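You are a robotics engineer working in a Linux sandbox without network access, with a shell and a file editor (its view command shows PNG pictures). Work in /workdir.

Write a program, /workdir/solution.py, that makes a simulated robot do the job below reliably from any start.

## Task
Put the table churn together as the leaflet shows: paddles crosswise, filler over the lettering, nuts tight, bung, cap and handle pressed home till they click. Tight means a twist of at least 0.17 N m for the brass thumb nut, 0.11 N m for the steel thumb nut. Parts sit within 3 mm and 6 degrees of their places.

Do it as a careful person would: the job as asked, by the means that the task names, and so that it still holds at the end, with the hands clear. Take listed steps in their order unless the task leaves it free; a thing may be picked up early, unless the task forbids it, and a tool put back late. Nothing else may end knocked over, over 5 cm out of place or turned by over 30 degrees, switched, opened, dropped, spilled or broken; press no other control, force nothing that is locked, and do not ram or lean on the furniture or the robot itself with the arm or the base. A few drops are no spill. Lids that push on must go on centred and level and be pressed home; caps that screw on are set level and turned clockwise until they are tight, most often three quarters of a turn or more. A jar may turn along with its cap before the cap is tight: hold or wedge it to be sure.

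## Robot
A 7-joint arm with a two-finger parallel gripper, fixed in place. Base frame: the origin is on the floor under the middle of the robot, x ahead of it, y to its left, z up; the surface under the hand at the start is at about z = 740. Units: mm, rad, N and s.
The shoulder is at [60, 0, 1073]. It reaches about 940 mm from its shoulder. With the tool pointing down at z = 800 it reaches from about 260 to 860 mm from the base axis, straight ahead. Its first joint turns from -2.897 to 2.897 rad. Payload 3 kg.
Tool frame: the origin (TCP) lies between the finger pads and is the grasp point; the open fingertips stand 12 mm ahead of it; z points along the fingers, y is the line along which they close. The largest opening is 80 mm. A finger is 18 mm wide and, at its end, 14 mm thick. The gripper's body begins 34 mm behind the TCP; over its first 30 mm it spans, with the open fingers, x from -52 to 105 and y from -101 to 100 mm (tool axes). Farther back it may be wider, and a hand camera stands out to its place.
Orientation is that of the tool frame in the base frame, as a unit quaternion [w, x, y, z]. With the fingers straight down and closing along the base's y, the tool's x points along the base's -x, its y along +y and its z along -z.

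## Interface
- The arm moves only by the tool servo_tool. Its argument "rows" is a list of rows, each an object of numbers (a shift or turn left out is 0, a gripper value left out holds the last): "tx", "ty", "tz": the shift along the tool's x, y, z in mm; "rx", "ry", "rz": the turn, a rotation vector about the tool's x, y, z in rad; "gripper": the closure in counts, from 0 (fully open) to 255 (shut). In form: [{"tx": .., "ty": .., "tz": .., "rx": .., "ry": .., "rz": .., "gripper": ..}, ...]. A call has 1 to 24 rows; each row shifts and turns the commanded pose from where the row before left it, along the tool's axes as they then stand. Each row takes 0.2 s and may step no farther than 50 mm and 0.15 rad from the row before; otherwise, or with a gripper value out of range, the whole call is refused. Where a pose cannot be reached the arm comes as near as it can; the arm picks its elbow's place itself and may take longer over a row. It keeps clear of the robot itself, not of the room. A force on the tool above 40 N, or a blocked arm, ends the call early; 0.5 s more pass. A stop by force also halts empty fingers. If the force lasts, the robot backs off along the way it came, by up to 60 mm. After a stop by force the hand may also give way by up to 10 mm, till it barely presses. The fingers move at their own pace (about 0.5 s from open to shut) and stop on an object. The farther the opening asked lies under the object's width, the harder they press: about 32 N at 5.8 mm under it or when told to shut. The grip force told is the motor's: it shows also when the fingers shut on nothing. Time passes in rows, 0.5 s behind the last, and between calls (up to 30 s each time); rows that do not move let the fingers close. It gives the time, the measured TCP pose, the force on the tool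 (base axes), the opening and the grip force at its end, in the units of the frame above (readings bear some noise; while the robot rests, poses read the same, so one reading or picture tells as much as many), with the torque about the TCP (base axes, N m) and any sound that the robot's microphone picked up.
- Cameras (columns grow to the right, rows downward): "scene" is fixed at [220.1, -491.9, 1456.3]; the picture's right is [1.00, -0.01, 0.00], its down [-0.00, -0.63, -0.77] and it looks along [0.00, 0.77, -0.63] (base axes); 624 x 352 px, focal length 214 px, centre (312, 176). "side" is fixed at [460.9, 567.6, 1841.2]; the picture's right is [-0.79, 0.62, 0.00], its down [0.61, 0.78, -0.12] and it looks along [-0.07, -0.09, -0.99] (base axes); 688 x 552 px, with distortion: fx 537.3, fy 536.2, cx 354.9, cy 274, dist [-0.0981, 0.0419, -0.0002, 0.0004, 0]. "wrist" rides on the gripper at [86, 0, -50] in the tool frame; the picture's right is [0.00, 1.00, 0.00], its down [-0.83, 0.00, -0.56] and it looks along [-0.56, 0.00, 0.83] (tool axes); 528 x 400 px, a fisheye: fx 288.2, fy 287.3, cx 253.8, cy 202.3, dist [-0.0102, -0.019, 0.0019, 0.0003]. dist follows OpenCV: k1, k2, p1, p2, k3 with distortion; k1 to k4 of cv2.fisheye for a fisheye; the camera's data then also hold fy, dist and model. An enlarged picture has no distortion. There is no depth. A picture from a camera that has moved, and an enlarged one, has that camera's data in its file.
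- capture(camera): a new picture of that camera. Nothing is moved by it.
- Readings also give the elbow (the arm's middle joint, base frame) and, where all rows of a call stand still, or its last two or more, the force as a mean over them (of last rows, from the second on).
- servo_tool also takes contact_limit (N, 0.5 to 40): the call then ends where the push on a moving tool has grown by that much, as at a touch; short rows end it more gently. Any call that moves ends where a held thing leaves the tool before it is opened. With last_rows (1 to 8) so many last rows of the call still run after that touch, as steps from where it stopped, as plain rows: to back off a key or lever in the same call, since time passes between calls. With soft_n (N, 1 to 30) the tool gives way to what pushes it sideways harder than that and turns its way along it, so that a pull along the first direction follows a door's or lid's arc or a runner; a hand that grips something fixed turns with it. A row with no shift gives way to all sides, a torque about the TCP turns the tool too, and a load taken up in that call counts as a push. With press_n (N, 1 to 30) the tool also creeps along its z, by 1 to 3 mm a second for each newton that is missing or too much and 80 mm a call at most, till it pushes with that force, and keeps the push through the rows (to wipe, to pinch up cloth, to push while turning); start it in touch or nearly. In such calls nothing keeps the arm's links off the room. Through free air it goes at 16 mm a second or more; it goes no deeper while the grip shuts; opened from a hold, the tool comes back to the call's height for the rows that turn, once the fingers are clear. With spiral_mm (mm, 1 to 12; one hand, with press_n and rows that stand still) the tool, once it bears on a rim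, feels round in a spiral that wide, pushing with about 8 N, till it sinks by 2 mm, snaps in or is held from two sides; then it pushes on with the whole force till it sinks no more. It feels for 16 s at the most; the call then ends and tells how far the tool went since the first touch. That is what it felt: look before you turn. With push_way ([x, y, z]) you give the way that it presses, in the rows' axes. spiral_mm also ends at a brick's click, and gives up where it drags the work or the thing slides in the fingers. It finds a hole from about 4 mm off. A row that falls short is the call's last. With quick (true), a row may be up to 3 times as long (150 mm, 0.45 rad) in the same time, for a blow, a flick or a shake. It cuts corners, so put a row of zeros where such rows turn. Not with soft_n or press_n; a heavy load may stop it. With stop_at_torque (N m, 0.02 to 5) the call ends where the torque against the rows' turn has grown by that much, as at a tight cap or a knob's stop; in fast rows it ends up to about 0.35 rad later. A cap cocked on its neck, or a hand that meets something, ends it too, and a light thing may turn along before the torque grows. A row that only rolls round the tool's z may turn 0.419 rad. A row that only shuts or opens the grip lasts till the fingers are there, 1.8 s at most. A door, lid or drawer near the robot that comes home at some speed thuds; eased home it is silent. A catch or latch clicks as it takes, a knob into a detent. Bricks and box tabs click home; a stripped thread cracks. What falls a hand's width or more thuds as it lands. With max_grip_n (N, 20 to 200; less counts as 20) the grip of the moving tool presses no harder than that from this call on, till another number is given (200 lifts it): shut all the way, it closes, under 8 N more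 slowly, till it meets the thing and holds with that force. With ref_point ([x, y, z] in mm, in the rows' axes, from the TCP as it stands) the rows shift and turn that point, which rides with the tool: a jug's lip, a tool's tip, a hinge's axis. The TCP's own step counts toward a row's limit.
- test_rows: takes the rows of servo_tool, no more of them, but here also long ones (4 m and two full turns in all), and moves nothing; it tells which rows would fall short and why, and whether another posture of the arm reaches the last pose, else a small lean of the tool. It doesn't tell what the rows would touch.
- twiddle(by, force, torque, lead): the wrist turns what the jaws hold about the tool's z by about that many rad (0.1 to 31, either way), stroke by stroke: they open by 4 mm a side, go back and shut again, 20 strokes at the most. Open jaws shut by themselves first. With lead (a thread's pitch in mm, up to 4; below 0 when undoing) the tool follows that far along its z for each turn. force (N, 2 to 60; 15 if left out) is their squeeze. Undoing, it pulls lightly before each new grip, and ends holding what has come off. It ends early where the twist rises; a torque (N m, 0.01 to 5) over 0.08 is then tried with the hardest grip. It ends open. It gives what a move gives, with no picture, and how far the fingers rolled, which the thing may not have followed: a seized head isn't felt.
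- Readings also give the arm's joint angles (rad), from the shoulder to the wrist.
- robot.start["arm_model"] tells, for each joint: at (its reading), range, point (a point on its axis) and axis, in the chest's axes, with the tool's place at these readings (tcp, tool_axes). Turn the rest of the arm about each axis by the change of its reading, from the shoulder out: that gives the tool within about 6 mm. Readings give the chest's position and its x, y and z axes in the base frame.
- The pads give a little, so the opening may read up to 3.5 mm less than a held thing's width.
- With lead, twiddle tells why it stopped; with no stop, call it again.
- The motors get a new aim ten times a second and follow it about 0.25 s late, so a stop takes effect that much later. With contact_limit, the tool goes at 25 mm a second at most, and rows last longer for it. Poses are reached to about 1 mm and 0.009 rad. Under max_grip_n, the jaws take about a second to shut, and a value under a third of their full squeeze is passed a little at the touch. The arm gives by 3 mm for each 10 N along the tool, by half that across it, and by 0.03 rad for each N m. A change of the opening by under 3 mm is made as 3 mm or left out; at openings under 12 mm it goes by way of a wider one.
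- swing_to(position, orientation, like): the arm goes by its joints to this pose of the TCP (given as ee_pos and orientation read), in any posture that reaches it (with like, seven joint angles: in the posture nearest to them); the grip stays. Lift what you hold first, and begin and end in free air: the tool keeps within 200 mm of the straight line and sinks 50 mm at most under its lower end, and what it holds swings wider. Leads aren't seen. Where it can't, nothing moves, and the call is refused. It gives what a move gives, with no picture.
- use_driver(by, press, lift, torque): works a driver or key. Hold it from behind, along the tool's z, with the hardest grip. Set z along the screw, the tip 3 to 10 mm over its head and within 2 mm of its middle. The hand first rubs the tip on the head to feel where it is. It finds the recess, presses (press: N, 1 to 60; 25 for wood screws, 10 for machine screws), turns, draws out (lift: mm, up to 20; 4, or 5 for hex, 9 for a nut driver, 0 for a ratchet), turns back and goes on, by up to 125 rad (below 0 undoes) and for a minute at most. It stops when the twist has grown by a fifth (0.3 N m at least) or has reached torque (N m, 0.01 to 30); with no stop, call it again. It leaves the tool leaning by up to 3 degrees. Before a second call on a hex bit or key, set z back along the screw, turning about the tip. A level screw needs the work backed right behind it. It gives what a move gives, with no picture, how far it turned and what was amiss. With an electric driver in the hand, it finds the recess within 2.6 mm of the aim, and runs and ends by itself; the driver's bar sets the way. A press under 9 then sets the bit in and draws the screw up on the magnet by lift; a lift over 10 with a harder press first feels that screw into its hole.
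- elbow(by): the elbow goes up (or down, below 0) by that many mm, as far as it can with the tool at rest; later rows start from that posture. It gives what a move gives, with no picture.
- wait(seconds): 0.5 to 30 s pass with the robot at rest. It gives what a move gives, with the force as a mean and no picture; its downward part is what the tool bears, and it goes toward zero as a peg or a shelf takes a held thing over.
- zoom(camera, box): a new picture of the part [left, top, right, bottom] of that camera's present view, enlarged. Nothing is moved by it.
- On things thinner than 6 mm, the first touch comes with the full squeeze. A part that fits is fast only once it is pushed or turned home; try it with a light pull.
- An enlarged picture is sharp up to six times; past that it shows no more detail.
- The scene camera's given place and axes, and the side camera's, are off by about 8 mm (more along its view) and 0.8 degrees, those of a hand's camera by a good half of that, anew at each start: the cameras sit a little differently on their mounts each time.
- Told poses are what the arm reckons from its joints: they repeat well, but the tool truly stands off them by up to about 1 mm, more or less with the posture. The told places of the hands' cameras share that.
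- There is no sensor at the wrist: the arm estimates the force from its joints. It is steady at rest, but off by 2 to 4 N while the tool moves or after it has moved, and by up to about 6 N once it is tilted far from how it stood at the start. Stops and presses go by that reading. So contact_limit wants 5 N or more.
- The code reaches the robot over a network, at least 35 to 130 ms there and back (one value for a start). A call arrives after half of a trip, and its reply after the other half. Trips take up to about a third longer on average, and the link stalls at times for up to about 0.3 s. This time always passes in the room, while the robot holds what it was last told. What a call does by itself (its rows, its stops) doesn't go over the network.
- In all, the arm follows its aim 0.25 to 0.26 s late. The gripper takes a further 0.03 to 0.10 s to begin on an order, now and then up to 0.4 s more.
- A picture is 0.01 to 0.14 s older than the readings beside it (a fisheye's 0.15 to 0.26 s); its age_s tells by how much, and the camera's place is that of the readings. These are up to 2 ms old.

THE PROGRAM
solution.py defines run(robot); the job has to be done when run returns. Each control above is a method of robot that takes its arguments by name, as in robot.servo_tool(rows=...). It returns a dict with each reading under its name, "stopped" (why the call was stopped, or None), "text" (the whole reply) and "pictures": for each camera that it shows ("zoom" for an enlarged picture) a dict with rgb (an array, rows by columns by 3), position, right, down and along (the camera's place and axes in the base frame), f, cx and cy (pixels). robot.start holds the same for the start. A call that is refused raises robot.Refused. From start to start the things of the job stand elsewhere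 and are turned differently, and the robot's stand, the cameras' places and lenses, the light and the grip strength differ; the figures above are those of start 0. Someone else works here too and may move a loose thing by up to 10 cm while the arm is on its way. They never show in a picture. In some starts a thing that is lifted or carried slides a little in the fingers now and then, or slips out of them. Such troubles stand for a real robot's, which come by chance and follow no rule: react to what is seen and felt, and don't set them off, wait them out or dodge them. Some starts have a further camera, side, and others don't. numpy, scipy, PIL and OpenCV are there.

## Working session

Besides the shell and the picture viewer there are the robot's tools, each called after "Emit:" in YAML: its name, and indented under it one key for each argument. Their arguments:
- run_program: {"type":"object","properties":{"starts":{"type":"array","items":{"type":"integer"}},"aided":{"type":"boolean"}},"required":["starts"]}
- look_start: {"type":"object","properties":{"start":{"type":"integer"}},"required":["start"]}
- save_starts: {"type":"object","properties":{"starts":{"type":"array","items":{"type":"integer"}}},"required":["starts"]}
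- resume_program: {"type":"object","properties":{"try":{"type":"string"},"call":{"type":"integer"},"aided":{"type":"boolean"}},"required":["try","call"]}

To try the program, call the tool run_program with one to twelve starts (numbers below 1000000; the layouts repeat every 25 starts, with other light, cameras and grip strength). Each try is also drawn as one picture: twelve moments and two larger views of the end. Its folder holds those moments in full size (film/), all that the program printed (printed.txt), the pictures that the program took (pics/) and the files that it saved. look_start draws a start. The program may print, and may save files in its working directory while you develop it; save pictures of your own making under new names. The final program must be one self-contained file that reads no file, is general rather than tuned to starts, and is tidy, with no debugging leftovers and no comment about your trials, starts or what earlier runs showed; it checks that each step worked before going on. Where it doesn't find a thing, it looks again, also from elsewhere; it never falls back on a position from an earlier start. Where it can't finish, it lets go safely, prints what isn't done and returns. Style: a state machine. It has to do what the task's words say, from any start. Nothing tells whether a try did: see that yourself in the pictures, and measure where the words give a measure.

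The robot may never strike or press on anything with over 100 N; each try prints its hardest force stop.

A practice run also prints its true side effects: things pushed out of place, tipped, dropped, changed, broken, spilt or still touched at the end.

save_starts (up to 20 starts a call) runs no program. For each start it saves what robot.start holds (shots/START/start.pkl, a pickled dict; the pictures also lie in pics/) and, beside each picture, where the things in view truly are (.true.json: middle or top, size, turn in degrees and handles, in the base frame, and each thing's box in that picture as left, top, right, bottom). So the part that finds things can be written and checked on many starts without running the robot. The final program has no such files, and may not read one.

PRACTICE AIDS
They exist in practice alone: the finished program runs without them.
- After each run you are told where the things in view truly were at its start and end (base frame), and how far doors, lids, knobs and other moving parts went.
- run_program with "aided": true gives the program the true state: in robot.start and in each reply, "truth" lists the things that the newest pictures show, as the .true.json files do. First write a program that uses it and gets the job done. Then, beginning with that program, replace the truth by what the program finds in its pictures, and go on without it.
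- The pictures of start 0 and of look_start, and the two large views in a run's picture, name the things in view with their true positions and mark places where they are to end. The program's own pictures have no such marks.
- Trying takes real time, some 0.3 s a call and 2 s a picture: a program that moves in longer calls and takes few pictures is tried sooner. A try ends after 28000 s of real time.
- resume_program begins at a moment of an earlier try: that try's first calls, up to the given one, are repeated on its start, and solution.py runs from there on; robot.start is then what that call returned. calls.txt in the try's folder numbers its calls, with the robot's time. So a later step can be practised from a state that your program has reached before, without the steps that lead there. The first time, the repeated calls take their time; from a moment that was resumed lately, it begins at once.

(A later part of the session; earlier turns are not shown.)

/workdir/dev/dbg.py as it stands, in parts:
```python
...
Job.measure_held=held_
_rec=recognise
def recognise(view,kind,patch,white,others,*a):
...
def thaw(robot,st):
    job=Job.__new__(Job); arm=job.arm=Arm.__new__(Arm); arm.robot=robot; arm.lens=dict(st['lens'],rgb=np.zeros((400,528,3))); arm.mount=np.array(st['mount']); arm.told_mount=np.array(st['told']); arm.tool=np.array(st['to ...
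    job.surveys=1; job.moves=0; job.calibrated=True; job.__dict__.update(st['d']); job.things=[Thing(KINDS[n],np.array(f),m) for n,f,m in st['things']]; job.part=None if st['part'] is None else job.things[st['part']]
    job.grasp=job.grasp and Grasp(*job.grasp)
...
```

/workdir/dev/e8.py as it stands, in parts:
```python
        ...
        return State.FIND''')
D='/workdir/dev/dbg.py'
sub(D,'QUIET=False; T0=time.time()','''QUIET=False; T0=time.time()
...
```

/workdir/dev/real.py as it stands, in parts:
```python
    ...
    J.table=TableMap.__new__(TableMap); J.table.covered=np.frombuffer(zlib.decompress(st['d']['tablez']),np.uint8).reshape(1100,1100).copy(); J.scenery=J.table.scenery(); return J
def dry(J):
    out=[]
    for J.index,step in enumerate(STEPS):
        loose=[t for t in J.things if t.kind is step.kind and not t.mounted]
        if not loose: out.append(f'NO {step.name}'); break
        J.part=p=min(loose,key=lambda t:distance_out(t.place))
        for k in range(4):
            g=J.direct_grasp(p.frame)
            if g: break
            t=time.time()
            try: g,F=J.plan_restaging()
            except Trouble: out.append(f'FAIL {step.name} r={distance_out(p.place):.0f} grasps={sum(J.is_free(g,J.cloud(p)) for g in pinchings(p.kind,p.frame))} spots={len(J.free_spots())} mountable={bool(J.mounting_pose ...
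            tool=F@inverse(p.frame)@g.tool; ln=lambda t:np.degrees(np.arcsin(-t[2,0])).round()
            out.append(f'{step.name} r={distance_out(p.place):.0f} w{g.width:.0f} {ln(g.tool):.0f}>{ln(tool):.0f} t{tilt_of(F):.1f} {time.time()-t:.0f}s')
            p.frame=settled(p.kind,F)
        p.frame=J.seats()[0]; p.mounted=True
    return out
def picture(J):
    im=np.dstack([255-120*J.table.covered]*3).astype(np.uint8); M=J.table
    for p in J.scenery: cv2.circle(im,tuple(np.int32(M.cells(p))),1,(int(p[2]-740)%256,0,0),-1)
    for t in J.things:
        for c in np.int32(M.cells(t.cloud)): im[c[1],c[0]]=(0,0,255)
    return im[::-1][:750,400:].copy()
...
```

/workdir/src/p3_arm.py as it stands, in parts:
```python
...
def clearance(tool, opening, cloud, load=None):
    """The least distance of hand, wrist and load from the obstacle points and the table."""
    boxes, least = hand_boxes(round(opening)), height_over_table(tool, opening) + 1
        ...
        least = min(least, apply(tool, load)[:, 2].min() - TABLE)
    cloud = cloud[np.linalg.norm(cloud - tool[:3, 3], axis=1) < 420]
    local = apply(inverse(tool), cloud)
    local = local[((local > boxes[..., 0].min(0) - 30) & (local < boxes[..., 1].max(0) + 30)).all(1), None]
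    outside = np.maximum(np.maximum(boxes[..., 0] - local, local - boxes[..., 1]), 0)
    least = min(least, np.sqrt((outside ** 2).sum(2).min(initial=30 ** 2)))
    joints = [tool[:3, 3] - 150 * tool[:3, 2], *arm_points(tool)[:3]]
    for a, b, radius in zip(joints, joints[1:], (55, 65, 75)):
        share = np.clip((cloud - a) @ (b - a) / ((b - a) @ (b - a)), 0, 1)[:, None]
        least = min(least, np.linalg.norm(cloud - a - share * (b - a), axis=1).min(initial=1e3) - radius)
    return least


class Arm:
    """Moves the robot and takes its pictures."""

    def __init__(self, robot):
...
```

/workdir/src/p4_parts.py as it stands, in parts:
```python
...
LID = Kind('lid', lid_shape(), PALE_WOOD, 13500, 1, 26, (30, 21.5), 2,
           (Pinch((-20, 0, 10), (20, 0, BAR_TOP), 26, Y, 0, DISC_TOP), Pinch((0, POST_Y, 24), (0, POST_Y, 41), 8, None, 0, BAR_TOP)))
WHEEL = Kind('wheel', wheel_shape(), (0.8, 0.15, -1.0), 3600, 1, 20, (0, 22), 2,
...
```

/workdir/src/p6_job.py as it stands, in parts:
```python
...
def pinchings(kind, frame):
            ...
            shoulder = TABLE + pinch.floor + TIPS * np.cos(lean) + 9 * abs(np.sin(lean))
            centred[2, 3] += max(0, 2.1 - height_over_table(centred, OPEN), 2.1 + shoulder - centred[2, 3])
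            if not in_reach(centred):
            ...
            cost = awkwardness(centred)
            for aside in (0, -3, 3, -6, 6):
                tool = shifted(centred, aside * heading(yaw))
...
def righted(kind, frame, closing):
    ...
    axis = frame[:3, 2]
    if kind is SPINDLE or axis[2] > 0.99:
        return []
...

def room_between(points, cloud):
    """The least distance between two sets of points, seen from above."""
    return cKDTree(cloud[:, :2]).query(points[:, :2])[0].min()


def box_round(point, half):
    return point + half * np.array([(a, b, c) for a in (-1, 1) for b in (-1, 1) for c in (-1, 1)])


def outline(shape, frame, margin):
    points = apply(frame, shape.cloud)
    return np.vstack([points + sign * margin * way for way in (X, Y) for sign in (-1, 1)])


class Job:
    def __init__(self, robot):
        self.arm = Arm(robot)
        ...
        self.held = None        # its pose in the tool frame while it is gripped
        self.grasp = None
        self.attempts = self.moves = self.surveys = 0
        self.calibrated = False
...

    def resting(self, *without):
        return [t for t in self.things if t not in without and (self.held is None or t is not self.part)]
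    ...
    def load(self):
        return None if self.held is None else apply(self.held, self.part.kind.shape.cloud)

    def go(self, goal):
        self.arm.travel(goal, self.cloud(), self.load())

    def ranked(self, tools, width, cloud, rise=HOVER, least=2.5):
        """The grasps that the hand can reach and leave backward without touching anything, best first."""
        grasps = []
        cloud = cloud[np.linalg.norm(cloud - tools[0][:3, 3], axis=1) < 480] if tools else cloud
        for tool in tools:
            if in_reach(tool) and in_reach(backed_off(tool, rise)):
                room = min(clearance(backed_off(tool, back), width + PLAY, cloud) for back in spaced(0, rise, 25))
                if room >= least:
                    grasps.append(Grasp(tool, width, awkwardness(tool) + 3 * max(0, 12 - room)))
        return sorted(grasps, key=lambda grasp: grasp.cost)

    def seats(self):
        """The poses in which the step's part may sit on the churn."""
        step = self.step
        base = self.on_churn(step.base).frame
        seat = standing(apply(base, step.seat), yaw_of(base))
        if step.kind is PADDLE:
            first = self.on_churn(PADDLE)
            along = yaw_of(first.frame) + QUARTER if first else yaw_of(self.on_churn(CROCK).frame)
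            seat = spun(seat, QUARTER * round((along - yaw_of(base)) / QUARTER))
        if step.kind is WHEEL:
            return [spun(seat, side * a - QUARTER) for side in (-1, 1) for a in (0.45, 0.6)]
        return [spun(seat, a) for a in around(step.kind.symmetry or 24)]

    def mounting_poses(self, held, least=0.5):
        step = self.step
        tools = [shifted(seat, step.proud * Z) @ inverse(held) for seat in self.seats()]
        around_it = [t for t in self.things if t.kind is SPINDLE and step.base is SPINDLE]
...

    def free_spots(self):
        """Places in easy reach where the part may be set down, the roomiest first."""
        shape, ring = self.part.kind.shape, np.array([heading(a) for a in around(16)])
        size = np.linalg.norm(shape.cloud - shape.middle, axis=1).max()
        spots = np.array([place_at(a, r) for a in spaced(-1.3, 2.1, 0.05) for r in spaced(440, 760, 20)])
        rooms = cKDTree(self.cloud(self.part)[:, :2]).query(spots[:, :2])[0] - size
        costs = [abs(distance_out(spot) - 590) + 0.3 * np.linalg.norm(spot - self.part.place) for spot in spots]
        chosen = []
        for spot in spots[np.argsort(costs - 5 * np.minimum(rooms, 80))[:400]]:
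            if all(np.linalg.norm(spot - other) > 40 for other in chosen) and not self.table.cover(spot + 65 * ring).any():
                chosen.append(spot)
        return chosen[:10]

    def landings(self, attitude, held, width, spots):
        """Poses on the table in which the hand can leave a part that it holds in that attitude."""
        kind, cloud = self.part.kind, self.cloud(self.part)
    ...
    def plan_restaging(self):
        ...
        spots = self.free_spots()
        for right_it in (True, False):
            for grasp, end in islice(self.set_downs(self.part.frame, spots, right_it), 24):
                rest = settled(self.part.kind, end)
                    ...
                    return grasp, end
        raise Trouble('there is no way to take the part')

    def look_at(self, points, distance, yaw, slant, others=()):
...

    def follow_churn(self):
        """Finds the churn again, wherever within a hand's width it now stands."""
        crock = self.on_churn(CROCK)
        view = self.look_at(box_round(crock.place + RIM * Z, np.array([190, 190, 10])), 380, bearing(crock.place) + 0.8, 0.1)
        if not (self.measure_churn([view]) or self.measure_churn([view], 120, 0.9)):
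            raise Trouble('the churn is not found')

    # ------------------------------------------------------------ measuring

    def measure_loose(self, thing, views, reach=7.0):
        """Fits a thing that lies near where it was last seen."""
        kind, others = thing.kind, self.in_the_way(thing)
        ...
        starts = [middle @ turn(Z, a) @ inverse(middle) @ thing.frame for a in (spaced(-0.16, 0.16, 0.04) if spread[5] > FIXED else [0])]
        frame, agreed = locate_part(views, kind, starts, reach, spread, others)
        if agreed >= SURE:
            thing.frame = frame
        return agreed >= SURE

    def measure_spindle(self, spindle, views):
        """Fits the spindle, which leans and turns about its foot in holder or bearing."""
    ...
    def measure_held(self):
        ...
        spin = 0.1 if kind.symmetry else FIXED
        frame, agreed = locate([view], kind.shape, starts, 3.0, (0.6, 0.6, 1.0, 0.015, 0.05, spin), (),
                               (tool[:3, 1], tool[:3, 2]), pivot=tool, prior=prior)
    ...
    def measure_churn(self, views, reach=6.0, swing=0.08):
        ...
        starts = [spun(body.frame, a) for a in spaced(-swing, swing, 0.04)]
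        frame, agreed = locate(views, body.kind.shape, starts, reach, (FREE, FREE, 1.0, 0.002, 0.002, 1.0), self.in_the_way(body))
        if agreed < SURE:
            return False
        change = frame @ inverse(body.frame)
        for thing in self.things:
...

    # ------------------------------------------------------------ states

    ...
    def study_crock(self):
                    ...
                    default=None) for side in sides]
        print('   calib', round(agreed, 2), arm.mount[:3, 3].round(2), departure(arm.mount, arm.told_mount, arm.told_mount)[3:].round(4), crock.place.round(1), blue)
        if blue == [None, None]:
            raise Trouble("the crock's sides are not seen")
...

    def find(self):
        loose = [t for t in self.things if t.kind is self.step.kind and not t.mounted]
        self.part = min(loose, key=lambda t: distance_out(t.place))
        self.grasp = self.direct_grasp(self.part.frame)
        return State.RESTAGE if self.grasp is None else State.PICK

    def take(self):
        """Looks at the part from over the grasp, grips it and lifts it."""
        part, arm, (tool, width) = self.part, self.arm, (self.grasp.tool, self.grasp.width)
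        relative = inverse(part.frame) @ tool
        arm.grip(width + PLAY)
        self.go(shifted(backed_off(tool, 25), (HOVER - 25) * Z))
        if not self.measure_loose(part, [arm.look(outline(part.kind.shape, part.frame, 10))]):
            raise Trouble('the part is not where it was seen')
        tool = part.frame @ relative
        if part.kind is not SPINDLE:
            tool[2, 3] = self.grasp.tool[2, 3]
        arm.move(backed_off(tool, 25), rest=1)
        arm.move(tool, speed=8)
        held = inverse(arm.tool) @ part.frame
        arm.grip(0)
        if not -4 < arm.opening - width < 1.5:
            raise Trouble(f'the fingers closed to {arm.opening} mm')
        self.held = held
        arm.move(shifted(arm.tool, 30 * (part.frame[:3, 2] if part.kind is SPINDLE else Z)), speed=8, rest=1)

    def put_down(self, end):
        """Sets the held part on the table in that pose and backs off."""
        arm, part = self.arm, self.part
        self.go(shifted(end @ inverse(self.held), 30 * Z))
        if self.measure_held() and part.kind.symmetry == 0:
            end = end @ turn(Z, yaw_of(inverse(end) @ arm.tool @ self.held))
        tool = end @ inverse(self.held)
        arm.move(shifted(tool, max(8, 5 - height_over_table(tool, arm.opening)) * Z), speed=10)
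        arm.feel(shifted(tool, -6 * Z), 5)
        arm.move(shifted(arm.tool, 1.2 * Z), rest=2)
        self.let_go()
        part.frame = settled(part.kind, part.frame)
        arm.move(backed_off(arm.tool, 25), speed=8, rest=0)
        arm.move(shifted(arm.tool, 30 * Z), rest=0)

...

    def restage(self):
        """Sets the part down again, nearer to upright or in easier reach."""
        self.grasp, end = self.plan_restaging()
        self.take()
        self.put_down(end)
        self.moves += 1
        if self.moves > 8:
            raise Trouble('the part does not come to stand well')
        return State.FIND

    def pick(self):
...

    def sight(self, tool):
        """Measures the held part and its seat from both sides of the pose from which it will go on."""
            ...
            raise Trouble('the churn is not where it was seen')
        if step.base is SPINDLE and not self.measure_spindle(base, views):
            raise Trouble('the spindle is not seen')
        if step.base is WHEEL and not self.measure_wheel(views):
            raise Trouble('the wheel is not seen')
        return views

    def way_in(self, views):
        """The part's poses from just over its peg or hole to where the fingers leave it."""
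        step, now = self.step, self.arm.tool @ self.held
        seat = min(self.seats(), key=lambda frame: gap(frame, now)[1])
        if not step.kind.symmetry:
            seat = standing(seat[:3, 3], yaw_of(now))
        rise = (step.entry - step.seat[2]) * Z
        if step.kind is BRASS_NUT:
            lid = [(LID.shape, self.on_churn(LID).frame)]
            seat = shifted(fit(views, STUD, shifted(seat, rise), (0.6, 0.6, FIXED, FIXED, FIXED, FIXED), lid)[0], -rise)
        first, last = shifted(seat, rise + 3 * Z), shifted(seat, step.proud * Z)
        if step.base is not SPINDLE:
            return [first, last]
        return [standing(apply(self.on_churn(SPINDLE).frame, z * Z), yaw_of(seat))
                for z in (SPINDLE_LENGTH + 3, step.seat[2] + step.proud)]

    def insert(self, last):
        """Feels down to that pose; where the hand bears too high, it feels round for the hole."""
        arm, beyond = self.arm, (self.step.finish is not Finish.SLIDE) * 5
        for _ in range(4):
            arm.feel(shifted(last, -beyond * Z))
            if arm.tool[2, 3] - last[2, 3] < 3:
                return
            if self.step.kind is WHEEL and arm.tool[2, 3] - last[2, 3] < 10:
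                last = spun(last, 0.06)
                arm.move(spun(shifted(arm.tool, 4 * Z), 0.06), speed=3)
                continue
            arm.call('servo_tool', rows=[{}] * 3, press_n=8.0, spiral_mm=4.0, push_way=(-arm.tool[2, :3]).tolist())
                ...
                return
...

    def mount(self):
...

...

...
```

View /workdir/pics/m.png

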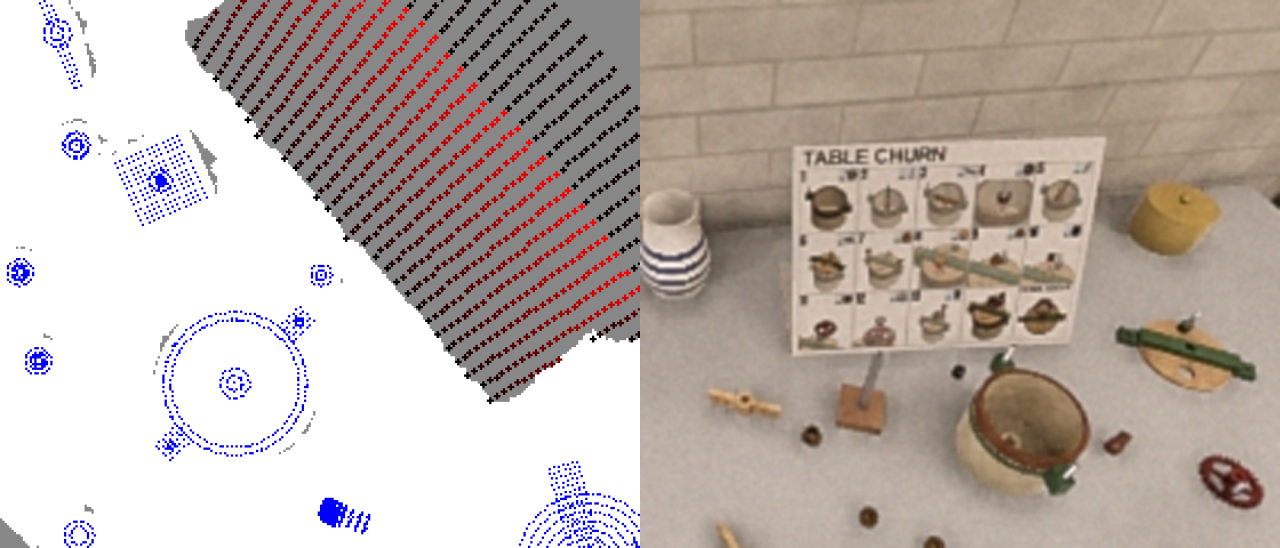

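```bash
cd /workdir/dev; python3 - <<'E'
from ed import *
between('p6','def room_between','def box_round','''def room_between(points, cloud):
    return cKDTree(cloud).query(points)[0].min()


def within_reach(crock):
    """Whether the upright hand gets to all seats of a churn that stands in that pose."""
    ends = apply(crock, [(-STUD_X, 0, 0), (STUD_X, 0, 0), (0, -POST_Y, 0), (0, POST_Y, 0)])
    return all(370 < distance_out(end) < 786 for end in ends)


def carry(things, change):
    for thing in things:
        thing.frame = change @ thing.frame


''')
between('p6','    def free_spots','    def landings','''    def free_spots(self):
        """Places in easy reach where the part may be set down, the roomiest first."""
        shape, ring = self.part.kind.shape, np.array([heading(a) for a in around(16)])
        size = np.linalg.norm(shape.cloud - shape.middle, axis=1).max()
        spots = np.array([place_at(a, r) for a in spaced(-1.3, 2.1, 0.05) for r in spaced(440, 760, 20)])
        spots = spots[~self.table.cover(spots[:, None] + max(65, 0.8 * size) * ring).any(1)]
        rooms = cKDTree(self.cloud(self.part)[:, :2]).query(spots[:, :2])[0] - size
        costs = [abs(distance_out(spot) - 590) + 0.3 * np.linalg.norm(spot - self.part.place) for spot in spots]
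        chosen = []
        for spot in spots[np.argsort(costs - 5 * np.minimum(rooms, 80) - 10 * np.minimum(rooms, 0))]:
            if len(chosen) < 10 and all(np.linalg.norm(spot - other) > 40 for other in chosen):
                chosen.append(spot)
        return chosen

''')
sub('p6','''        raise Trouble('there is no way to take the part')
''','''        return None

    def lug_grasps(self):
        """The free grasps on the churn's two lugs, by which it can be slid over the table."""
        width, height = (26, LID_SEAT + TIPS + 1) if self.on_churn(LID) else (17.6, RIM + 2)
        crock = self.on_churn(CROCK).frame
        tools = [crock @ standing((side * (STUD_X + 1), 0, height), a) @ DOWN for side in (-1, 1) for a in (0, np.pi)]
        return self.ranked(tools, width, self.cloud())

    def plan_shift(self):
        """A grasp on a lug and the shortest slide that brings the churn into reach and makes room for the part."""
        churn, crock, grasps = self.churn(), self.on_churn(CROCK), self.lug_grasps()
        cloud, inward = self.cloud(*churn), bearing(crock.place) + np.pi
        for length, angle in product((20, 35, 47, 70, 100), sorted(wrapped(around(16)), key=abs)):
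            shift, body = length * heading(inward + angle), crock.cloud
            if (not within_reach(shifted(crock.frame, shift)) or self.table.cover(body + 1.3 * shift).mean() > 0.05
                    or min(room_between(body + share * shift, cloud) for share in (0.5, 1)) < 9):
                continue
            carry(churn, pose(shift))
            free = [g for g in grasps if self.ranked([shifted(g.tool, shift)], g.width, self.cloud())]
            helps = free and (self.direct_grasp(self.part.frame) or self.plan_restaging())
            carry(churn, pose(-shift))
            if helps:
                return free[0], shift
        raise Trouble('there is no way to take the part and mount it')
''')
sub('p6','''    def resting(self, *without):''','''    def churn(self):
        return [t for t in self.things if t.mounted]

    def resting(self, *without):''')
sub('p6',"        self.grasp = None\n","        self.grasp = self.landing = None\n")
between('p6','    def follow_churn','    # ------------------------------------------------------------ measuring','''    def follow_churn(self):
        """Measures the churn from above; if it has been moved, it is first sought from farther up."""
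        def seen(half, distance, reach, swing):
            top, yaw = self.on_churn(CROCK).place + RIM * Z, yaw_of(self.arm.tool @ DOWN) + 0.8 * self.attempts
            view = self.look_at(box_round(top, np.array([half, half, 12])), distance, yaw, 0.1)
            return self.measure_churn([view], reach, swing)

        if not (seen(90, 250, 12, 0.2) or seen(200, 400, 130, QUARTER) and seen(90, 250, 12, 0.2)):
            raise Trouble('the churn is not found')

''')
sub('p6','''        frame, agreed = locate_part(views, kind, starts, reach, spread, others)
        if agreed >= SURE:
            thing.frame = frame''','''        frame, agreed = locate_part(views, kind, starts, reach, spread, others)
        if agreed >= SURE:
            thing.frame = frame''')
sub('p6','''        if agreed >= SURE:
            spindle.frame = frame
''','''        if agreed >= SURE:
            frame = frame @ turn(Z, -QUARTER * round(yaw_of(inverse(spindle.frame) @ frame) / QUARTER))
            carry(self.on_spindle() if spindle.mounted else [spindle], frame @ inverse(spindle.frame))
''')
sub('p6','''    def resting(self, *without):''','''    def on_spindle(self):
        return [t for t in self.churn() if t.kind in (SPINDLE, PADDLE, COLLAR, PINION, CAP)]

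    def resting(self, *without):''')
sub('p6',"        frame, agreed = locate([view], kind.shape, starts, 3.0, (0.6","        frame, agreed = locate([view], kind.shape, starts, 5.0, (0.6")
between('p6','''        if agreed < SURE:
            return False
        change''','    # ------------------------------------------------------------ states','''        if agreed >= SURE:
            carry(self.churn(), frame @ inverse(body.frame))
        return agreed >= SURE

''')
sub('p6',"(FREE, FREE, 1.0, 0.002, 0.002, 1.0), self.in_the_way(body))","(FREE, FREE, 0.5, 0.001, 0.001, 1.0), self.in_the_way(body))")
between('p6',"        print('   calib'","        if blue ==","")
between('p6','    def find(self)','    def put_down','''    def find(self):
        """Chooses the part, and how to take it: at once, after setting it down anew or after sliding the churn."""
        self.part = min((t for t in self.things if t.kind is self.step.kind and not t.mounted), key=lambda t: distance_out(t.place))
        self.moves += 1
        if self.moves > 16:
            print(f'{self.step.name}: the part does not come to stand well')
            return State.FINISH
        if not within_reach(self.on_churn(CROCK).frame):
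            return State.SHIFT_CHURN
        self.grasp = self.direct_grasp(self.part.frame)
        if self.grasp:
            return State.PICK
        self.grasp, self.landing = self.plan_restaging() or (None, None)
        return State.RESTAGE if self.grasp else State.SHIFT_CHURN

    def close_on(self, grasp):
        """Moves in along the fingers and shuts them."""
        arm = self.arm
        arm.move(backed_off(grasp.tool, 25), rest=1)
        arm.move(grasp.tool, speed=8)
        reached = arm.tool
        arm.grip(0)
        if not -4 < arm.opening - grasp.width < 1.5:
            raise Trouble(f'the fingers closed to {arm.opening} mm')
        return reached

    def shift_churn(self):
        """Slides the churn by a lug."""
        arm = self.arm
        self.follow_churn()
        self.grasp, shift = self.plan_shift()
        arm.grip(self.grasp.width + PLAY)
        self.go(backed_off(self.grasp.tool, HOVER))
        self.close_on(self.grasp)
        arm.move(shifted(arm.tool, shift), speed=4)
        carry(self.churn(), pose(shift))
        arm.grip(self.grasp.width + PLAY)
        arm.move(backed_off(arm.tool, HOVER), speed=10, rest=0)
        self.follow_churn()
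        return State.FIND

    def take(self):
        """Looks at the part from over the grasp, grips it and lifts it, unless it turns out to lie the other way round."""
        part, arm, grasp, before = self.part, self.arm, self.grasp, self.part.frame
        arm.grip(grasp.width + PLAY)
        self.go(shifted(backed_off(grasp.tool, 25), (HOVER - 25) * Z))
        if not self.measure_loose(part, [arm.look(outline(part.kind.shape, part.frame, 10))]):
            raise Trouble('the part is not where it was seen')
        if gap(before, part.frame)[1] > 1:
            return False
        tool = part.frame @ inverse(before) @ grasp.tool
        if part.kind is not SPINDLE or tilt_of(before) > 0.5:
            tool = spun(pose((*tool[:2, 3], grasp.tool[2, 3]), grasp.tool[:3, :3]), yaw_of(part.frame @ inverse(before)))
        self.held = inverse(self.close_on(Grasp(tool, grasp.width, 0))) @ part.frame
        arm.move(shifted(arm.tool, 30 * (part.frame[:3, 2] if tilt_of(part.frame) < 0.15 else Z)), speed=8, rest=1)
        return True

''')
between('p6','    def restage(self)','    def sight','''    def restage(self):
        """Sets the part down again, nearer to upright or in easier reach."""
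        if self.take():
            self.put_down(self.landing)
        return State.FIND

    def pick(self):
        return State.MOUNT if self.take() else State.FIND

''')
between('p6','        if step.base is SPINDLE and not self.measure_spindle','    def let_go','''        if step.base is SPINDLE and not self.measure_spindle(base, views):
            raise Trouble('the spindle is not seen')
        if step.kind is LID:
            self.measure_spindle(self.on_churn(SPINDLE), views)
        if step.base is WHEEL and not self.measure_wheel(views):
            raise Trouble('the wheel is not seen')
        return views

    def way_in(self, views):
        """The part's poses from just over its peg or hole to where the fingers leave it."""
        step, now, spindle = self.step, self.arm.tool @ self.held, self.on_churn(SPINDLE)
        seat = min(self.seats(), key=lambda frame: gap(frame, now)[1])
        seat = standing(seat[:3, 3], yaw_of(seat if step.kind.symmetry else now))
        rise = (step.entry - step.seat[2]) * Z
        if step.kind is BRASS_NUT:
            lid = [(LID.shape, self.on_churn(LID).frame)]
            seat = shifted(fit(views, STUD, shifted(seat, rise), (0.6, 0.6, FIXED, FIXED, FIXED, FIXED), lid)[0], -rise)
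        first, last = shifted(seat, rise + 3 * Z), shifted(seat, step.proud * Z)
        if step.base is SPINDLE or step.kind is LID:
            first[:2, 3] = apply(spindle.frame, SPINDLE_LENGTH * Z)[:2]
        if spindle is None or self.on_churn(LID):
            return [first, last]
        last[:2, 3] = self.on_churn(CROCK).place[:2]
        return [first, shifted(first, -13 * Z), pose((*last[:2, 3], first[2, 3] - 13), last[:3, :3]), last]

    def insert(self, last):
        """Feels down to that pose; where the hand bears too high, it feels round for the hole."""
        arm, slides = self.arm, self.step.finish is Finish.SLIDE
        for _ in range(4):
            touched = arm.feel(shifted(last, (0 if slides else -6) * Z))
            if not slides and (not touched or arm.tool[2, 3] - last[2, 3] < -4):
                raise Trouble('the part does not bear on its seat')
            if arm.tool[2, 3] - last[2, 3] < 3:
                return
            if self.step.kind is WHEEL and arm.tool[2, 3] - last[2, 3] < 10:
                last = spun(last, 0.06)
                arm.move(spun(shifted(arm.tool, 4 * Z), 0.06), speed=3)
                continue
            arm.call('servo_tool', rows=[{}] * 3, press_n=8.0, spiral_mm=4.0, push_way=(-arm.tool[2, :3]).tolist())
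            if arm.tool[2, 3] - last[2, 3] < 3:
                return
            last = pose((*arm.tool[:2, 3], last[2, 3]), last[:3, :3])
        raise Trouble('the part does not go on')

    def mount(self):
        """Puts the part on its peg or into its hole; a leaning spindle is caught by its tip and drawn upright first."""
        step, arm, part = self.step, self.arm, self.part
        tools = self.mounting_poses(self.held)
        if not tools:
            raise Trouble('the seat is out of reach')
        way = self.way_in(self.sight(tools[0].tool))
        first, *between, last = (frame @ inverse(self.held) for frame in way)
        arm.move(shifted(first, max(arm.tool[2, 3] - first[2, 3], 10) * Z), rest=1)
        arm.move(shifted(first, 6 * Z), speed=12)
        arm.move(first, speed=4)
        if any(arm.feel(tool) for tool in between):
            raise Trouble("the part misses the spindle's tip")
        arm.clicks = 0
        self.insert(last)
        self.let_go()
        part.frame, part.mounted, part.slack = self.seated(way[-1]), True, step.proud - 1.2
        arm.move(shifted(arm.tool, (step.entry - step.seat[2] - step.proud + 25) * Z), speed=10, rest=0)
        return State.SECURE

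    def seated(self, frame):
        """The pose on its seat that the part takes from that one; the lid stands the spindle upright."""
        spindle = self.on_churn(SPINDLE)
        if self.step.kind is LID:
            carry(self.on_spindle(), standing((*frame[:2, 3], spindle.place[2]), yaw_of(spindle.frame)) @ inverse(spindle.frame))
        return min(self.seats(), key=lambda seat: gap(seat, frame)[1])

''')
sub('p6',"        seat = standing(apply(base, step.seat), yaw_of(base))\n","        seat = base @ pose(step.seat)\n")
sub('p6',"            seat = spun(seat, QUARTER * round((along - yaw_of(base)) / QUARTER))","            seat = seat @ turn(Z, QUARTER * round((along - yaw_of(base)) / QUARTER))")
sub('p6',"            return [spun(seat, side * a - QUARTER) for","            return [seat @ turn(Z, side * a - QUARTER) for")
sub('p6',"        return [spun(seat, a) for a in around(step.kind.symmetry or 24)]","        return [seat @ turn(Z, a) for a in around(step.kind.symmetry or 24)]")
sub('p6',"        tools = [shifted(seat, step.proud * Z) @ inverse(held) for seat in self.seats()]","        tools = [standing(seat[:3, 3] + step.proud * Z, yaw_of(seat)) @ inverse(held) for seat in self.seats()]")
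between('p6','    def secure(self)','    def get_clear','''    def fellows(self):
        """The step's part, then the mounted one of the same kind if there is one."""
        return [self.part] + [t for t in self.churn() if t.kind is self.part.kind and t is not self.part]

    def secure(self):
        step = self.step
        if step.finish is Finish.PRESS:
            self.follow_churn()
            self.press(self.part)
        if step.finish in (Finish.RUN_DOWN, Finish.TIGHTEN):
            for nut in self.fellows():
                self.follow_churn()
                self.screw(nut, step.torque)
        return State.CHECK

    def inspect(self, thing, yaw):
        """The pose in which a mounted thing is seen from two sides near its place, or None."""
        kind, spindle, covered = thing.kind, self.on_churn(SPINDLE), self.on_churn(LID)
        points = outline(kind.shape, thing.frame, 14)
        if not covered:
            points = np.vstack([points, outline(SPINDLE.shape, spindle.frame, 14)])
        distance = 150 + 0.8 * np.ptp(points, axis=0).max()
        views = [self.look_at(points, distance, yaw + a, 0.6 if covered else 0.35) for a in (0, 1.0)]
        if not covered and not self.measure_spindle(spindle, views):
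            return None
        if kind is SPINDLE:
            return thing.frame
        starts = [thing.frame @ standing(h * Z, a) for h in (0, 2, 4, 7, -2) for a in (spaced(-0.3, 0.3, 0.06) if kind.symmetry else [0])]
        frame, agreed = locate(views, kind.shape, starts, 3, (2, 2, 3, 0.03, 0.03, 0.3 if kind.symmetry else FIXED), self.in_the_way(thing))
        return frame if agreed >= SURE else None

    def sits_well(self, thing):
        """Whether the thing is seen at its place, from this side or from another."""
        yaw = yaw_of(self.arm.tool @ DOWN) + 0.8 * self.attempts
        for side in (0, 2.1, -2.1):
            if (frame := self.inspect(thing, yaw + side)) is not None:
                error = inverse(thing.frame) @ frame
                turned = abs(yaw_of(error)) if thing.kind in (PADDLE, LID) else 0
                if np.linalg.norm(error[:3, 3]) < 3 and max(tilt_of(error), turned) < 0.1:
                    if thing.kind is WHEEL:
                        thing.frame = frame
                    return True
        return False

    def check(self):
        """Goes on only if the part, and its fellow if it has one, are seen at their places."""
        self.follow_churn()
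        if not all(self.sits_well(thing) for thing in self.fellows()):
            raise Trouble('the part is not seen at its place')
        self.index += 1
        return State.NEXT_STEP

''')
between('p6','    def recover(self)','    def finish','''    def recover(self):
        """Gets the hand clear and empty, then tries again with the part where it is, or looks for it anew."""
        self.attempts += 1
        if self.attempts > 7:
            return State.FINISH
        self.get_clear()
        part, in_hand = self.part, self.held is not None
        if in_hand and part.kind is not SPINDLE:
            self.put_back()
        if in_hand or part and part.mounted:
            self.follow_churn()
            return State.SECURE if part.mounted else State.FIND if self.held is None else State.MOUNT
        if part in self.things:
            self.things.remove(part)
        return State.SURVEY

''')
f='/workdir/dev/real.py'
between(f,'def dry','def picture','''def dry(J):
    out=[]; ln=lambda t:np.degrees(np.arcsin(-t[2,0])).round()
    for J.index,step in enumerate(STEPS):
        J.moves=0
        for k in range(6):
            t=time.time(); st=J.find(); p=J.part
            if st is State.PICK: break
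            if st is State.SHIFT_CHURN:
                try: g,s=J.plan_shift()
                except Trouble: out.append(f'FAIL {step.name} r={distance_out(p.place):.0f}'); break
                carry(J.churn(),pose(s)); out.append(f'SHIFT {step.name} {np.linalg.norm(s):.0f} {time.time()-t:.0f}s'); continue
            g,F=J.grasp,J.landing; tool=F@inverse(p.frame)@g.tool
            out.append(f'{step.name} r={distance_out(p.place):.0f} w{g.width:.0f} {ln(g.tool):.0f}>{ln(tool):.0f} t{tilt_of(F):.1f}')
            p.frame=settled(p.kind,F)
        p.frame=J.seats()[0]; p.mounted=True
        if step.torque:
            for n in J.fellows():
                try:
                    if len(J.stroke(n))<9: out.append(f'stroke {step.name} {len(J.stroke(n))}')
                except Trouble: out.append(f'FAIL stroke {step.name}')
    return out
''')
f='/workdir/dev/dbg.py'
sub(f,"_rec=recognise","""_insert,_inspect,_calibrate=Job.insert,Job.inspect,calibrate
def insert_(self,last):
    try: _insert(self,last)
    finally: print('   proud',(self.arm.tool[:3,3]-last[:3,3]).round(1))
def inspect_(self,thing,yaw):
    F=_inspect(self,thing,yaw); E=None if F is None else inverse(thing.frame)@F
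    print('   check',thing.kind.name,'NONE' if F is None else brief(E)); return F
def calibrate(views,pads,shape,frame):
    r=_calibrate(views,pads,shape,frame); print('   calib',round(r[1],2),pads.mount[:3,3].round(2),r[0][:3,3].round(1)); return r
Job.insert,Job.inspect=insert_,inspect_
_rec=recognise""")
sub(f,"    job.surveys=1;","    job.landing=None; job.surveys=1;")
E
time python3 real.py 025_start1 025_start2 026_start3 026_start4 026_start6 027_start8 027_start11 027_start12 027_start13 027_start14 027_start16 2>&1 | tail -12
```

```text
Still running in the background as job /tmp/bash_jobs.1000/4ab221fd9412 (pid 5918).
```

```bash
J=/tmp/bash_jobs.1000/4ab221fd9412; cat $J/rc $J/stdout $J/stderr 2>&1 | tail -20; ps aux | grep real.py | head
```

```text
0
025_start1 ['first paddle r=431 w24 0>0 t0.0', 'lid r=830 w8 23>23 t0.0', 'second brass nut r=708 w22 5>5 t0.0', 'wheel r=705 w20 28>28 t0.0', 'handle r=546 w21 -46>40 t0.0']
025_start2 ['second paddle r=811 w8 14>14 t0.0', 'lid r=838 w8 37>37 t0.0', 'SHIFT cap 47 539s', 'cap r=769 w18 0>0 t0.0', 'handle r=673 w21 0>0 t1.5', 'handle r=592 w21 9>-57 t0.3']
026_start3 ['second paddle r=800 w24 18>18 t0.0', 'handle r=548 w21 32>-54 t0.0']
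026_start4 ['collar r=549 w26 -18>-18 t0.0', 'handle r=560 w21 32>-54 t0.0']
026_start6 ['handle r=468 w21 -46>42 t0.0']
027_start8 ['SHIFT spindle 47 0s', 'second paddle r=849 w8 18>18 t0.0', 'lid r=803 w8 9>9 t0.0', 'second brass nut r=599 w22 9>9 t0.0', 'handle r=614 w21 28>-59 t0.0']
027_start11 ['handle r=466 w21 0>0 t1.5', 'handle r=561 w21 -41>42 t0.0']
027_start12 ['steel nut r=875 w20 -37>-37 t0.0', 'handle r=601 w21 -41>41 t0.0']
027_start13 ['collar r=678 w26 -23>-23 t0.0', 'second paddle r=794 w8 14>14 t0.0', 'second brass nut r=708 w22 14>14 t0.0', 'bung r=528 w29 23>23 t0.0', 'handle r=789 w21 32>-57 t0.0']
027_start14 ['second brass nut r=829 w22 28>28 t0.0', 'handle r=443 w21 32>-55 t0.0']
027_start16 ['cap r=816 w18 23>23 t0.0', 'handle r=516 w21 9>9 t1.5', 'handle r=561 w21 -41>42 t0.0']

real	10m37.400s
user	10m22.784s
sys	0m14.698s
agent     6158  0.0  0.0   4320  2672 ?        S    05:03   0:00 grep real.py
```

```bash
cd /workdir/dev; python3 - <<'E'
from ed import *
between('p3',"    cloud = cloud[np.linalg.norm(cloud - tool[:3, 3], axis=1) < 420]","class Arm",'''    local = apply(inverse(tool), cloud)
    for axis, low, high in zip(range(3), boxes[..., 0].min(0), boxes[..., 1].max(0)):
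        local = local[abs(local[:, axis] - (low + high) / 2) < (high - low) / 2 + 22]
    outside = np.maximum(np.maximum(boxes[..., 0] - local[:, None], local[:, None] - boxes[..., 1]), 0)
    least = min(least, np.sqrt((outside ** 2).sum(2).min(initial=22 ** 2)))
    joints = [tool[:3, 3] - 150 * tool[:3, 2], *arm_points(tool)[:3]] if least > 0 else []
    for a, b, radius in zip(joints, joints[1:], (55, 65, 75)):
        high = cloud[cloud[:, 2] > min(a[2], b[2]) - radius - 22] - a
        share = np.clip(high @ (b - a) / ((b - a) @ (b - a)), 0, 1)[:, None]
        least = min(least, np.linalg.norm(high - share * (b - a), axis=1).min(initial=1e3) - radius)
    return least


''')
sub('p3','"""The least distance of hand, wrist and load from the obstacle points and the table."""','"""The least distance of hand, wrist and load from the obstacle points and the table, up to 22 mm."""')
between('p6',"        grasps = []\n        cloud = cloud[np.linalg","    def seats",'''        grasps = []
        for tool in tools:
            if in_reach(tool) and clearance(tool, width + PLAY, cloud) >= least and in_reach(backed_off(tool, rise)):
                room = min(clearance(backed_off(tool, back), width + PLAY, cloud) for back in spaced(0, rise, 25))
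                if room >= least:
                    grasps.append(Grasp(tool, width, awkwardness(tool) + 3 * max(0, 12 - room)))
        return sorted(grasps, key=lambda grasp: grasp.cost)

''')
sub('p6',"            for aside in (0, -3, 3, -6, 6):","            for aside in [-3 * np.sign(lean)] if upright else (0, -3, 3, -6, 6):")
sub('p6',"        for right_it in (True, False):\n","        for right_it in [True] * int(tilt_of(self.part.frame) > 0.15) + [False]:\n")
sub('p6',"    if kind is SPINDLE or axis[2] > 0.99:","    if kind is SPINDLE:")
E
python3 - <<'E'
from lib import *
# which offset holds an upright nut best at each lean?
F=standing(place_at(0.5,600),0)
for kind in (BRASS_NUT,CAP,COLLAR):
  face=apply(F,kind.pinches[0].points())
  for lean in (-0.9,-0.6,-0.3,-0.1,0.1,0.3,0.55):
    c=backed_off(pointing_down(face.mean(0),0.5,lean),3); c[2,3]+=max(0,2.1-height_over_table(c,OPEN)); o=[]
    for a in (-6,-3,0,3,6):
        x,_,z=apply(inverse(shifted(c,a*heading(.5))),face).T; o.append(int(((abs(x)<8.5)&(abs(z-3)<8)).sum()))
    print(kind.name,lean,o,round(c[2,3]-740,1))
E
```

```text
brass nut -0.9 [6, 8, 11, 9, 5] 16.6
brass nut -0.6 [6, 11, 10, 8, 5] 17.1
brass nut -0.3 [11, 10, 10, 9, 8] 16.2
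brass nut -0.1 [11, 11, 11, 10, 10] 14.9
brass nut 0.1 [10, 10, 11, 11, 11] 14.9
brass nut 0.3 [8, 9, 10, 10, 11] 16.2
brass nut 0.55 [6, 8, 9, 11, 6] 17.0
cap -0.9 [6, 8, 10, 9, 5] 16.6
cap -0.6 [6, 10, 9, 7, 5] 17.1
cap -0.3 [10, 10, 9, 8, 7] 16.2
cap -0.1 [11, 11, 10, 10, 10] 14.9
cap 0.1 [10, 10, 10, 11, 11] 14.9
cap 0.3 [7, 8, 9, 10, 10] 16.2
cap 0.55 [5, 7, 9, 11, 6] 17.0
collar -0.9 [6, 8, 11, 9, 5] 16.6
collar -0.6 [6, 11, 10, 8, 5] 17.1
collar -0.3 [11, 10, 10, 9, 8] 16.2
collar -0.1 [11, 11, 11, 10, 10] 14.9
collar 0.1 [10, 10, 11, 11, 11] 14.9
collar 0.3 [8, 9, 10, 10, 11] 16.2
collar 0.55 [6, 8, 9, 11, 6] 17.0
```

```bash
cd /workdir/dev; python3 - <<'E'
from ed import *
sub('p6',"for aside in [-3 * np.sign(lean)] if upright else (0, -3, 3, -6, 6):","for aside in [0] if upright else (0, -3, 3, -6, 6):")
E
time timeout 500 python3 real.py 025_start1 025_start2 026_start3 026_start4 026_start6 027_start8 027_start11 027_start12 027_start13 027_start14 027_start16 2>&1 | tail -12
```

```text
025_start1 ['first paddle r=431 w24 0>0 t0.0', 'lid r=830 w8 50>50 t0.0', 'second brass nut r=708 w22 5>5 t0.0', 'SHIFT wheel 20 0s', 'handle r=546 w21 -46>40 t0.0']
025_start2 ['second paddle r=811 w8 14>14 t0.0', 'lid r=838 w8 -46>-46 t0.0', 'SHIFT cap 47 42s', 'cap r=769 w18 -5>-5 t0.0', 'handle r=673 w21 0>0 t1.5', 'handle r=581 w21 -41>42 t0.0']
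026_start3 ['second paddle r=800 w24 18>18 t0.0', 'handle r=548 w21 32>-54 t0.0']
026_start4 ['collar r=549 w26 -18>-18 t0.0', 'handle r=560 w21 32>-54 t0.0']
026_start6 ['handle r=468 w21 -46>42 t0.0']
027_start8 ['SHIFT spindle 47 0s', 'second paddle r=849 w8 18>18 t0.0', 'lid r=803 w8 9>9 t0.0', 'second brass nut r=599 w22 9>9 t0.0', 'handle r=614 w21 28>-59 t0.0']
027_start11 ['handle r=466 w21 0>0 t1.5', 'handle r=561 w21 -41>42 t0.0']
027_start12 ['steel nut r=875 w20 -37>-37 t0.0', 'handle r=601 w21 -41>41 t0.0']
027_start13 ['collar r=678 w26 -23>-23 t0.0', 'second paddle r=794 w8 14>14 t0.0', 'second brass nut r=708 w22 14>14 t0.0', 'bung r=528 w29 23>23 t0.0', 'handle r=789 w21 32>-57 t0.0']
027_start14 ['second brass nut r=829 w22 23>23 t0.0', 'handle r=443 w21 32>-55 t0.0']
027_start16 ['cap r=816 w18 23>23 t0.0', 'handle r=516 w21 9>9 t1.5', 'handle r=561 w21 -41>42 t0.0']
real	1m12.381s
user	1m11.732s
sys	0m0.842s
```

```bash
cd /workdir/dev; python3 - <<'E'
from real import *
for r in ('025_start1','025_start2'):
    J=load(r)
    for J.index in range(4):
        p=[t for t in J.things if t.kind is J.step.kind and not t.mounted][0]; p.frame=J.seats()[0]; p.mounted=True
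    J.index=4; J.part=p=[t for t in J.things if t.kind is LID][0]
    G=sorted(pinchings(LID,p.frame),key=lambda g:g.cost); own=p.cloud; oth=J.cloud(p)
    print(p.place,np.degrees(yaw_of(p.frame)),distance_out(apply(p.frame,(0,46,0))))
    for g in G[:14]: print(g.width,round(g.cost),np.degrees(np.arcsin(-g.tool[2,0])).round(),to_polar(g.tool)[3].round(1),round(stretch(g.tool)),g.tool[2,3].round(1),round(clearance(g.tool,g.width+PLAY,own),1),round(clearance(g.tool,g.width+PLAY,oth),1),in_reach(backed_off(g.tool,25)))
E
```

```text
[872.91609817 169.40540026 739.9404037 ] -151.87907370113072 844.4829822453875
26 11 32.0 0.3 672 764.6 0.2 10.7 True
26 11 28.0 0.3 679 764.5 0.0 10.7 True
26 12 23.0 0.3 687 764.3 0.0 10.7 True
26 13 37.0 0.3 667 764.7 1.0 5.7 True
8 14 32.0 0.2 681 778.7 2.2 22.0 True
26 14 18.0 0.3 697 763.9 0.0 10.7 True
8 14 32.0 0.0 679 778.7 1.9 22.0 True
8 15 28.0 0.2 688 778.6 1.9 22.0 True
8 15 28.0 0.0 686 778.6 2.1 22.0 True
8 15 37.0 0.0 673 778.8 2.1 19.8 True
8 15 37.0 0.2 675 778.8 1.9 19.8 True
8 15 32.0 0.4 685 778.7 1.9 22.0 True
8 16 32.0 -0.2 680 778.7 2.2 22.0 True
8 16 28.0 0.4 692 778.6 2.0 22.0 True
[850.7425739  277.26091277 739.41788184] -76.02777842892776 883.7523870052552
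8 30 37.0 0.0 711 778.8 2.4 19.8 True
8 32 41.0 0.0 707 778.8 2.4 11.6 True
8 32 41.0 0.2 709 778.8 2.4 11.6 True
8 33 41.0 -0.2 708 778.8 2.4 11.6 True
8 35 46.0 0.0 705 778.6 0.0 3.5 True
8 35 46.0 0.2 707 778.6 0.0 3.5 True
8 36 46.0 -0.2 706 778.6 0.0 3.5 True
8 39 46.0 -0.3 711 778.6 0.0 3.5 True
8 40 -37.0 3.2 711 778.8 2.4 22.0 True
8 41 -41.0 3.0 708 778.8 2.4 22.0 True
8 41 -41.0 3.2 707 778.8 2.4 22.0 True
8 43 -41.0 3.3 709 778.8 2.4 22.0 True
8 44 -46.0 3.0 706 778.6 2.4 22.0 True
8 44 -46.0 3.2 705 778.6 2.5 21.3 True
```

```bash
cd /workdir/dev; python3 - <<'E'
from ed import *
sub('p6',"max(0, 2.1 - height_over_table(centred, OPEN), 2.1 + shoulder - centred[2, 3])","max(0, 2.1 - height_over_table(centred, OPEN), pinch.floor and 3 + shoulder - centred[2, 3])")
sub('p4',"(Pinch((-20, 0, 10), (20, 0, BAR_TOP), 26, Y, 0, DISC_TOP), Pinch(","(*[Pinch((15 * side, 0, 10), (35 * side, 0, BAR_TOP), 26, Y, 0, DISC_TOP) for side in (-1, 1)],\n            Pinch(")
f='/workdir/dev/falls.py'
sub(f,'''            try: g,F=J.plan_restaging()
            except Trouble: out.append('FAIL'); break
''','''            r=J.plan_restaging()
            if not r: out.append('FAIL'); break
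            g,F=r
''')
E
timeout 300 python3 real.py 025_start1 025_start2 027_start8 2>&1 | tail -12; timeout 250 python3 falls.py 026_start6 1
```

```text
025_start1 ['first paddle r=431 w24 0>0 t0.0', 'lid r=830 w26 18>18 t0.0', 'second brass nut r=708 w22 5>5 t0.0', 'wheel r=705 w20 -9>-9 t0.0', 'handle r=546 w21 -46>40 t0.0']
025_start2 ['second paddle r=811 w8 14>14 t0.0', 'lid r=838 w8 37>37 t0.0', 'SHIFT cap 47 43s', 'cap r=769 w18 -5>-5 t0.0', 'handle r=673 w21 0>0 t1.5', 'handle r=581 w21 -41>42 t0.0']
027_start8 ['SHIFT spindle 47 0s', 'second paddle r=849 w8 18>18 t0.0', 'lid r=803 w8 5>5 t0.0', 'second brass nut r=599 w22 9>9 t0.0', 'handle r=614 w21 28>-59 t0.0']
spindle [1.61 0.  ] ['w10 0>0 t1.61', 'ok 1.0'] 0s
first paddle [1.57 1.57] ['w24 -41>49 t1.57', 'w24 0>-0 t1.57', 'w24 0>-0 t1.57', 'w24 0>-0 t1.57', 'w24 0>-0 t1.57'] 1s
first paddle [1.57 1.73] ['w24 28>-53 t1.57', 'w24 0>-0 t1.57', 'w24 0>-0 t1.57', 'w24 0>-0 t1.57', 'w24 0>-0 t1.57'] 1s
first paddle [1.57 1.41] ['w24 41>-40 t1.57', 'w24 0>-0 t1.57', 'w24 0>0 t1.57', 'w24 0>0 t1.57', 'w24 0>0 t1.57'] 1s
first paddle [1.57 0.  ] ['w24 0>0 t1.57', 'w24 0>0 t1.57', 'w24 0>0 t1.57', 'w24 0>0 t1.57', 'w24 0>0 t1.57'] 2s
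collar [1.57 0.  ] ['w25.8 28>-51 t0.20', 'ok 0.0'] 0s
second paddle [1.57 1.57] ['w24 -46>44 t1.57', 'w24 0>-0 t1.57', 'w24 0>0 t1.57', 'w24 0>0 t1.57', 'w24 0>0 t1.57'] 2s
second paddle [1.57 1.73] ['w24 41>-40 t1.57', 'w24 0>0 t1.57', 'w24 0>-0 t1.57', 'w24 0>-0 t1.57', 'w24 0>-0 t1.57'] 1s
second paddle [1.57 1.41] ['w24 23>-58 t1.57', 'w24 0>0 t1.57', 'w24 0>-0 t1.57', 'w24 0>-0 t1.57', 'w24 0>-0 t1.57'] 1s
second paddle [1.57 0.  ] ['w24 0>0 t1.57', 'w24 0>0 t1.57', 'w24 0>0 t1.57', 'w24 0>0 t1.57', 'w24 0>0 t1.57'] 2s
first brass nut [1.57 0.  ] ['w22.3 23>-50 t0.30', 'ok 0.0'] 0s
first brass nut [3.14 0.  ] ['w22.3 -50>33 t1.69', 'w22.3 32>-52 t0.10', 'ok 0.0'] 1s
second brass nut [1.57 0.  ] ['w22.3 32>-52 t0.10', 'ok 0.0'] 0s
second brass nut [3.14 0.  ] ['w22.3 -50>33 t1.69', 'w22.3 32>-52 t0.10', 'ok 0.0'] 1s
bung [1.57 0.  ] ['w29 37>-53 t0.00', 'ok 0.0'] 0s
bung [3.14 0.  ] ['w29 -55>35 t1.57', 'w29 -46>38 t0.10', 'ok 0.0'] 1s
pinion [1.57 0.  ] ['w28.4 32>-46 t0.20', 'ok 0.0'] 0s
pinion [1.85 0.  ] ['w28.4 -55>34 t0.30', 'ok 0.0'] 0s
pinion [3.14 0.  ] ['w28.4 37>-53 t1.57', 'w28.4 32>-46 t0.20', 'ok 0.0'] 1s
cap [1.57 0.  ] ['w18 28>-51 t0.20', 'ok 0.0'] 0s
cap [3.14 0.  ] ['w18 -50>33 t1.69', 'w18 -46>33 t0.20', 'ok 0.0'] 1s
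steel nut [1.57 0.  ] ['w20.3 0>0 t1.57', 'w20.3 32>-52 t0.10', 'ok 0.0'] 1s
steel nut [3.14 0.  ] ['w20.3 -50>33 t1.69', 'w20.3 -46>33 t0.20', 'ok 0.0'] 1s
handle [1.46 0.  ] ['w21 -41>42 t0.00', 'ok 0.0'] 0s
```

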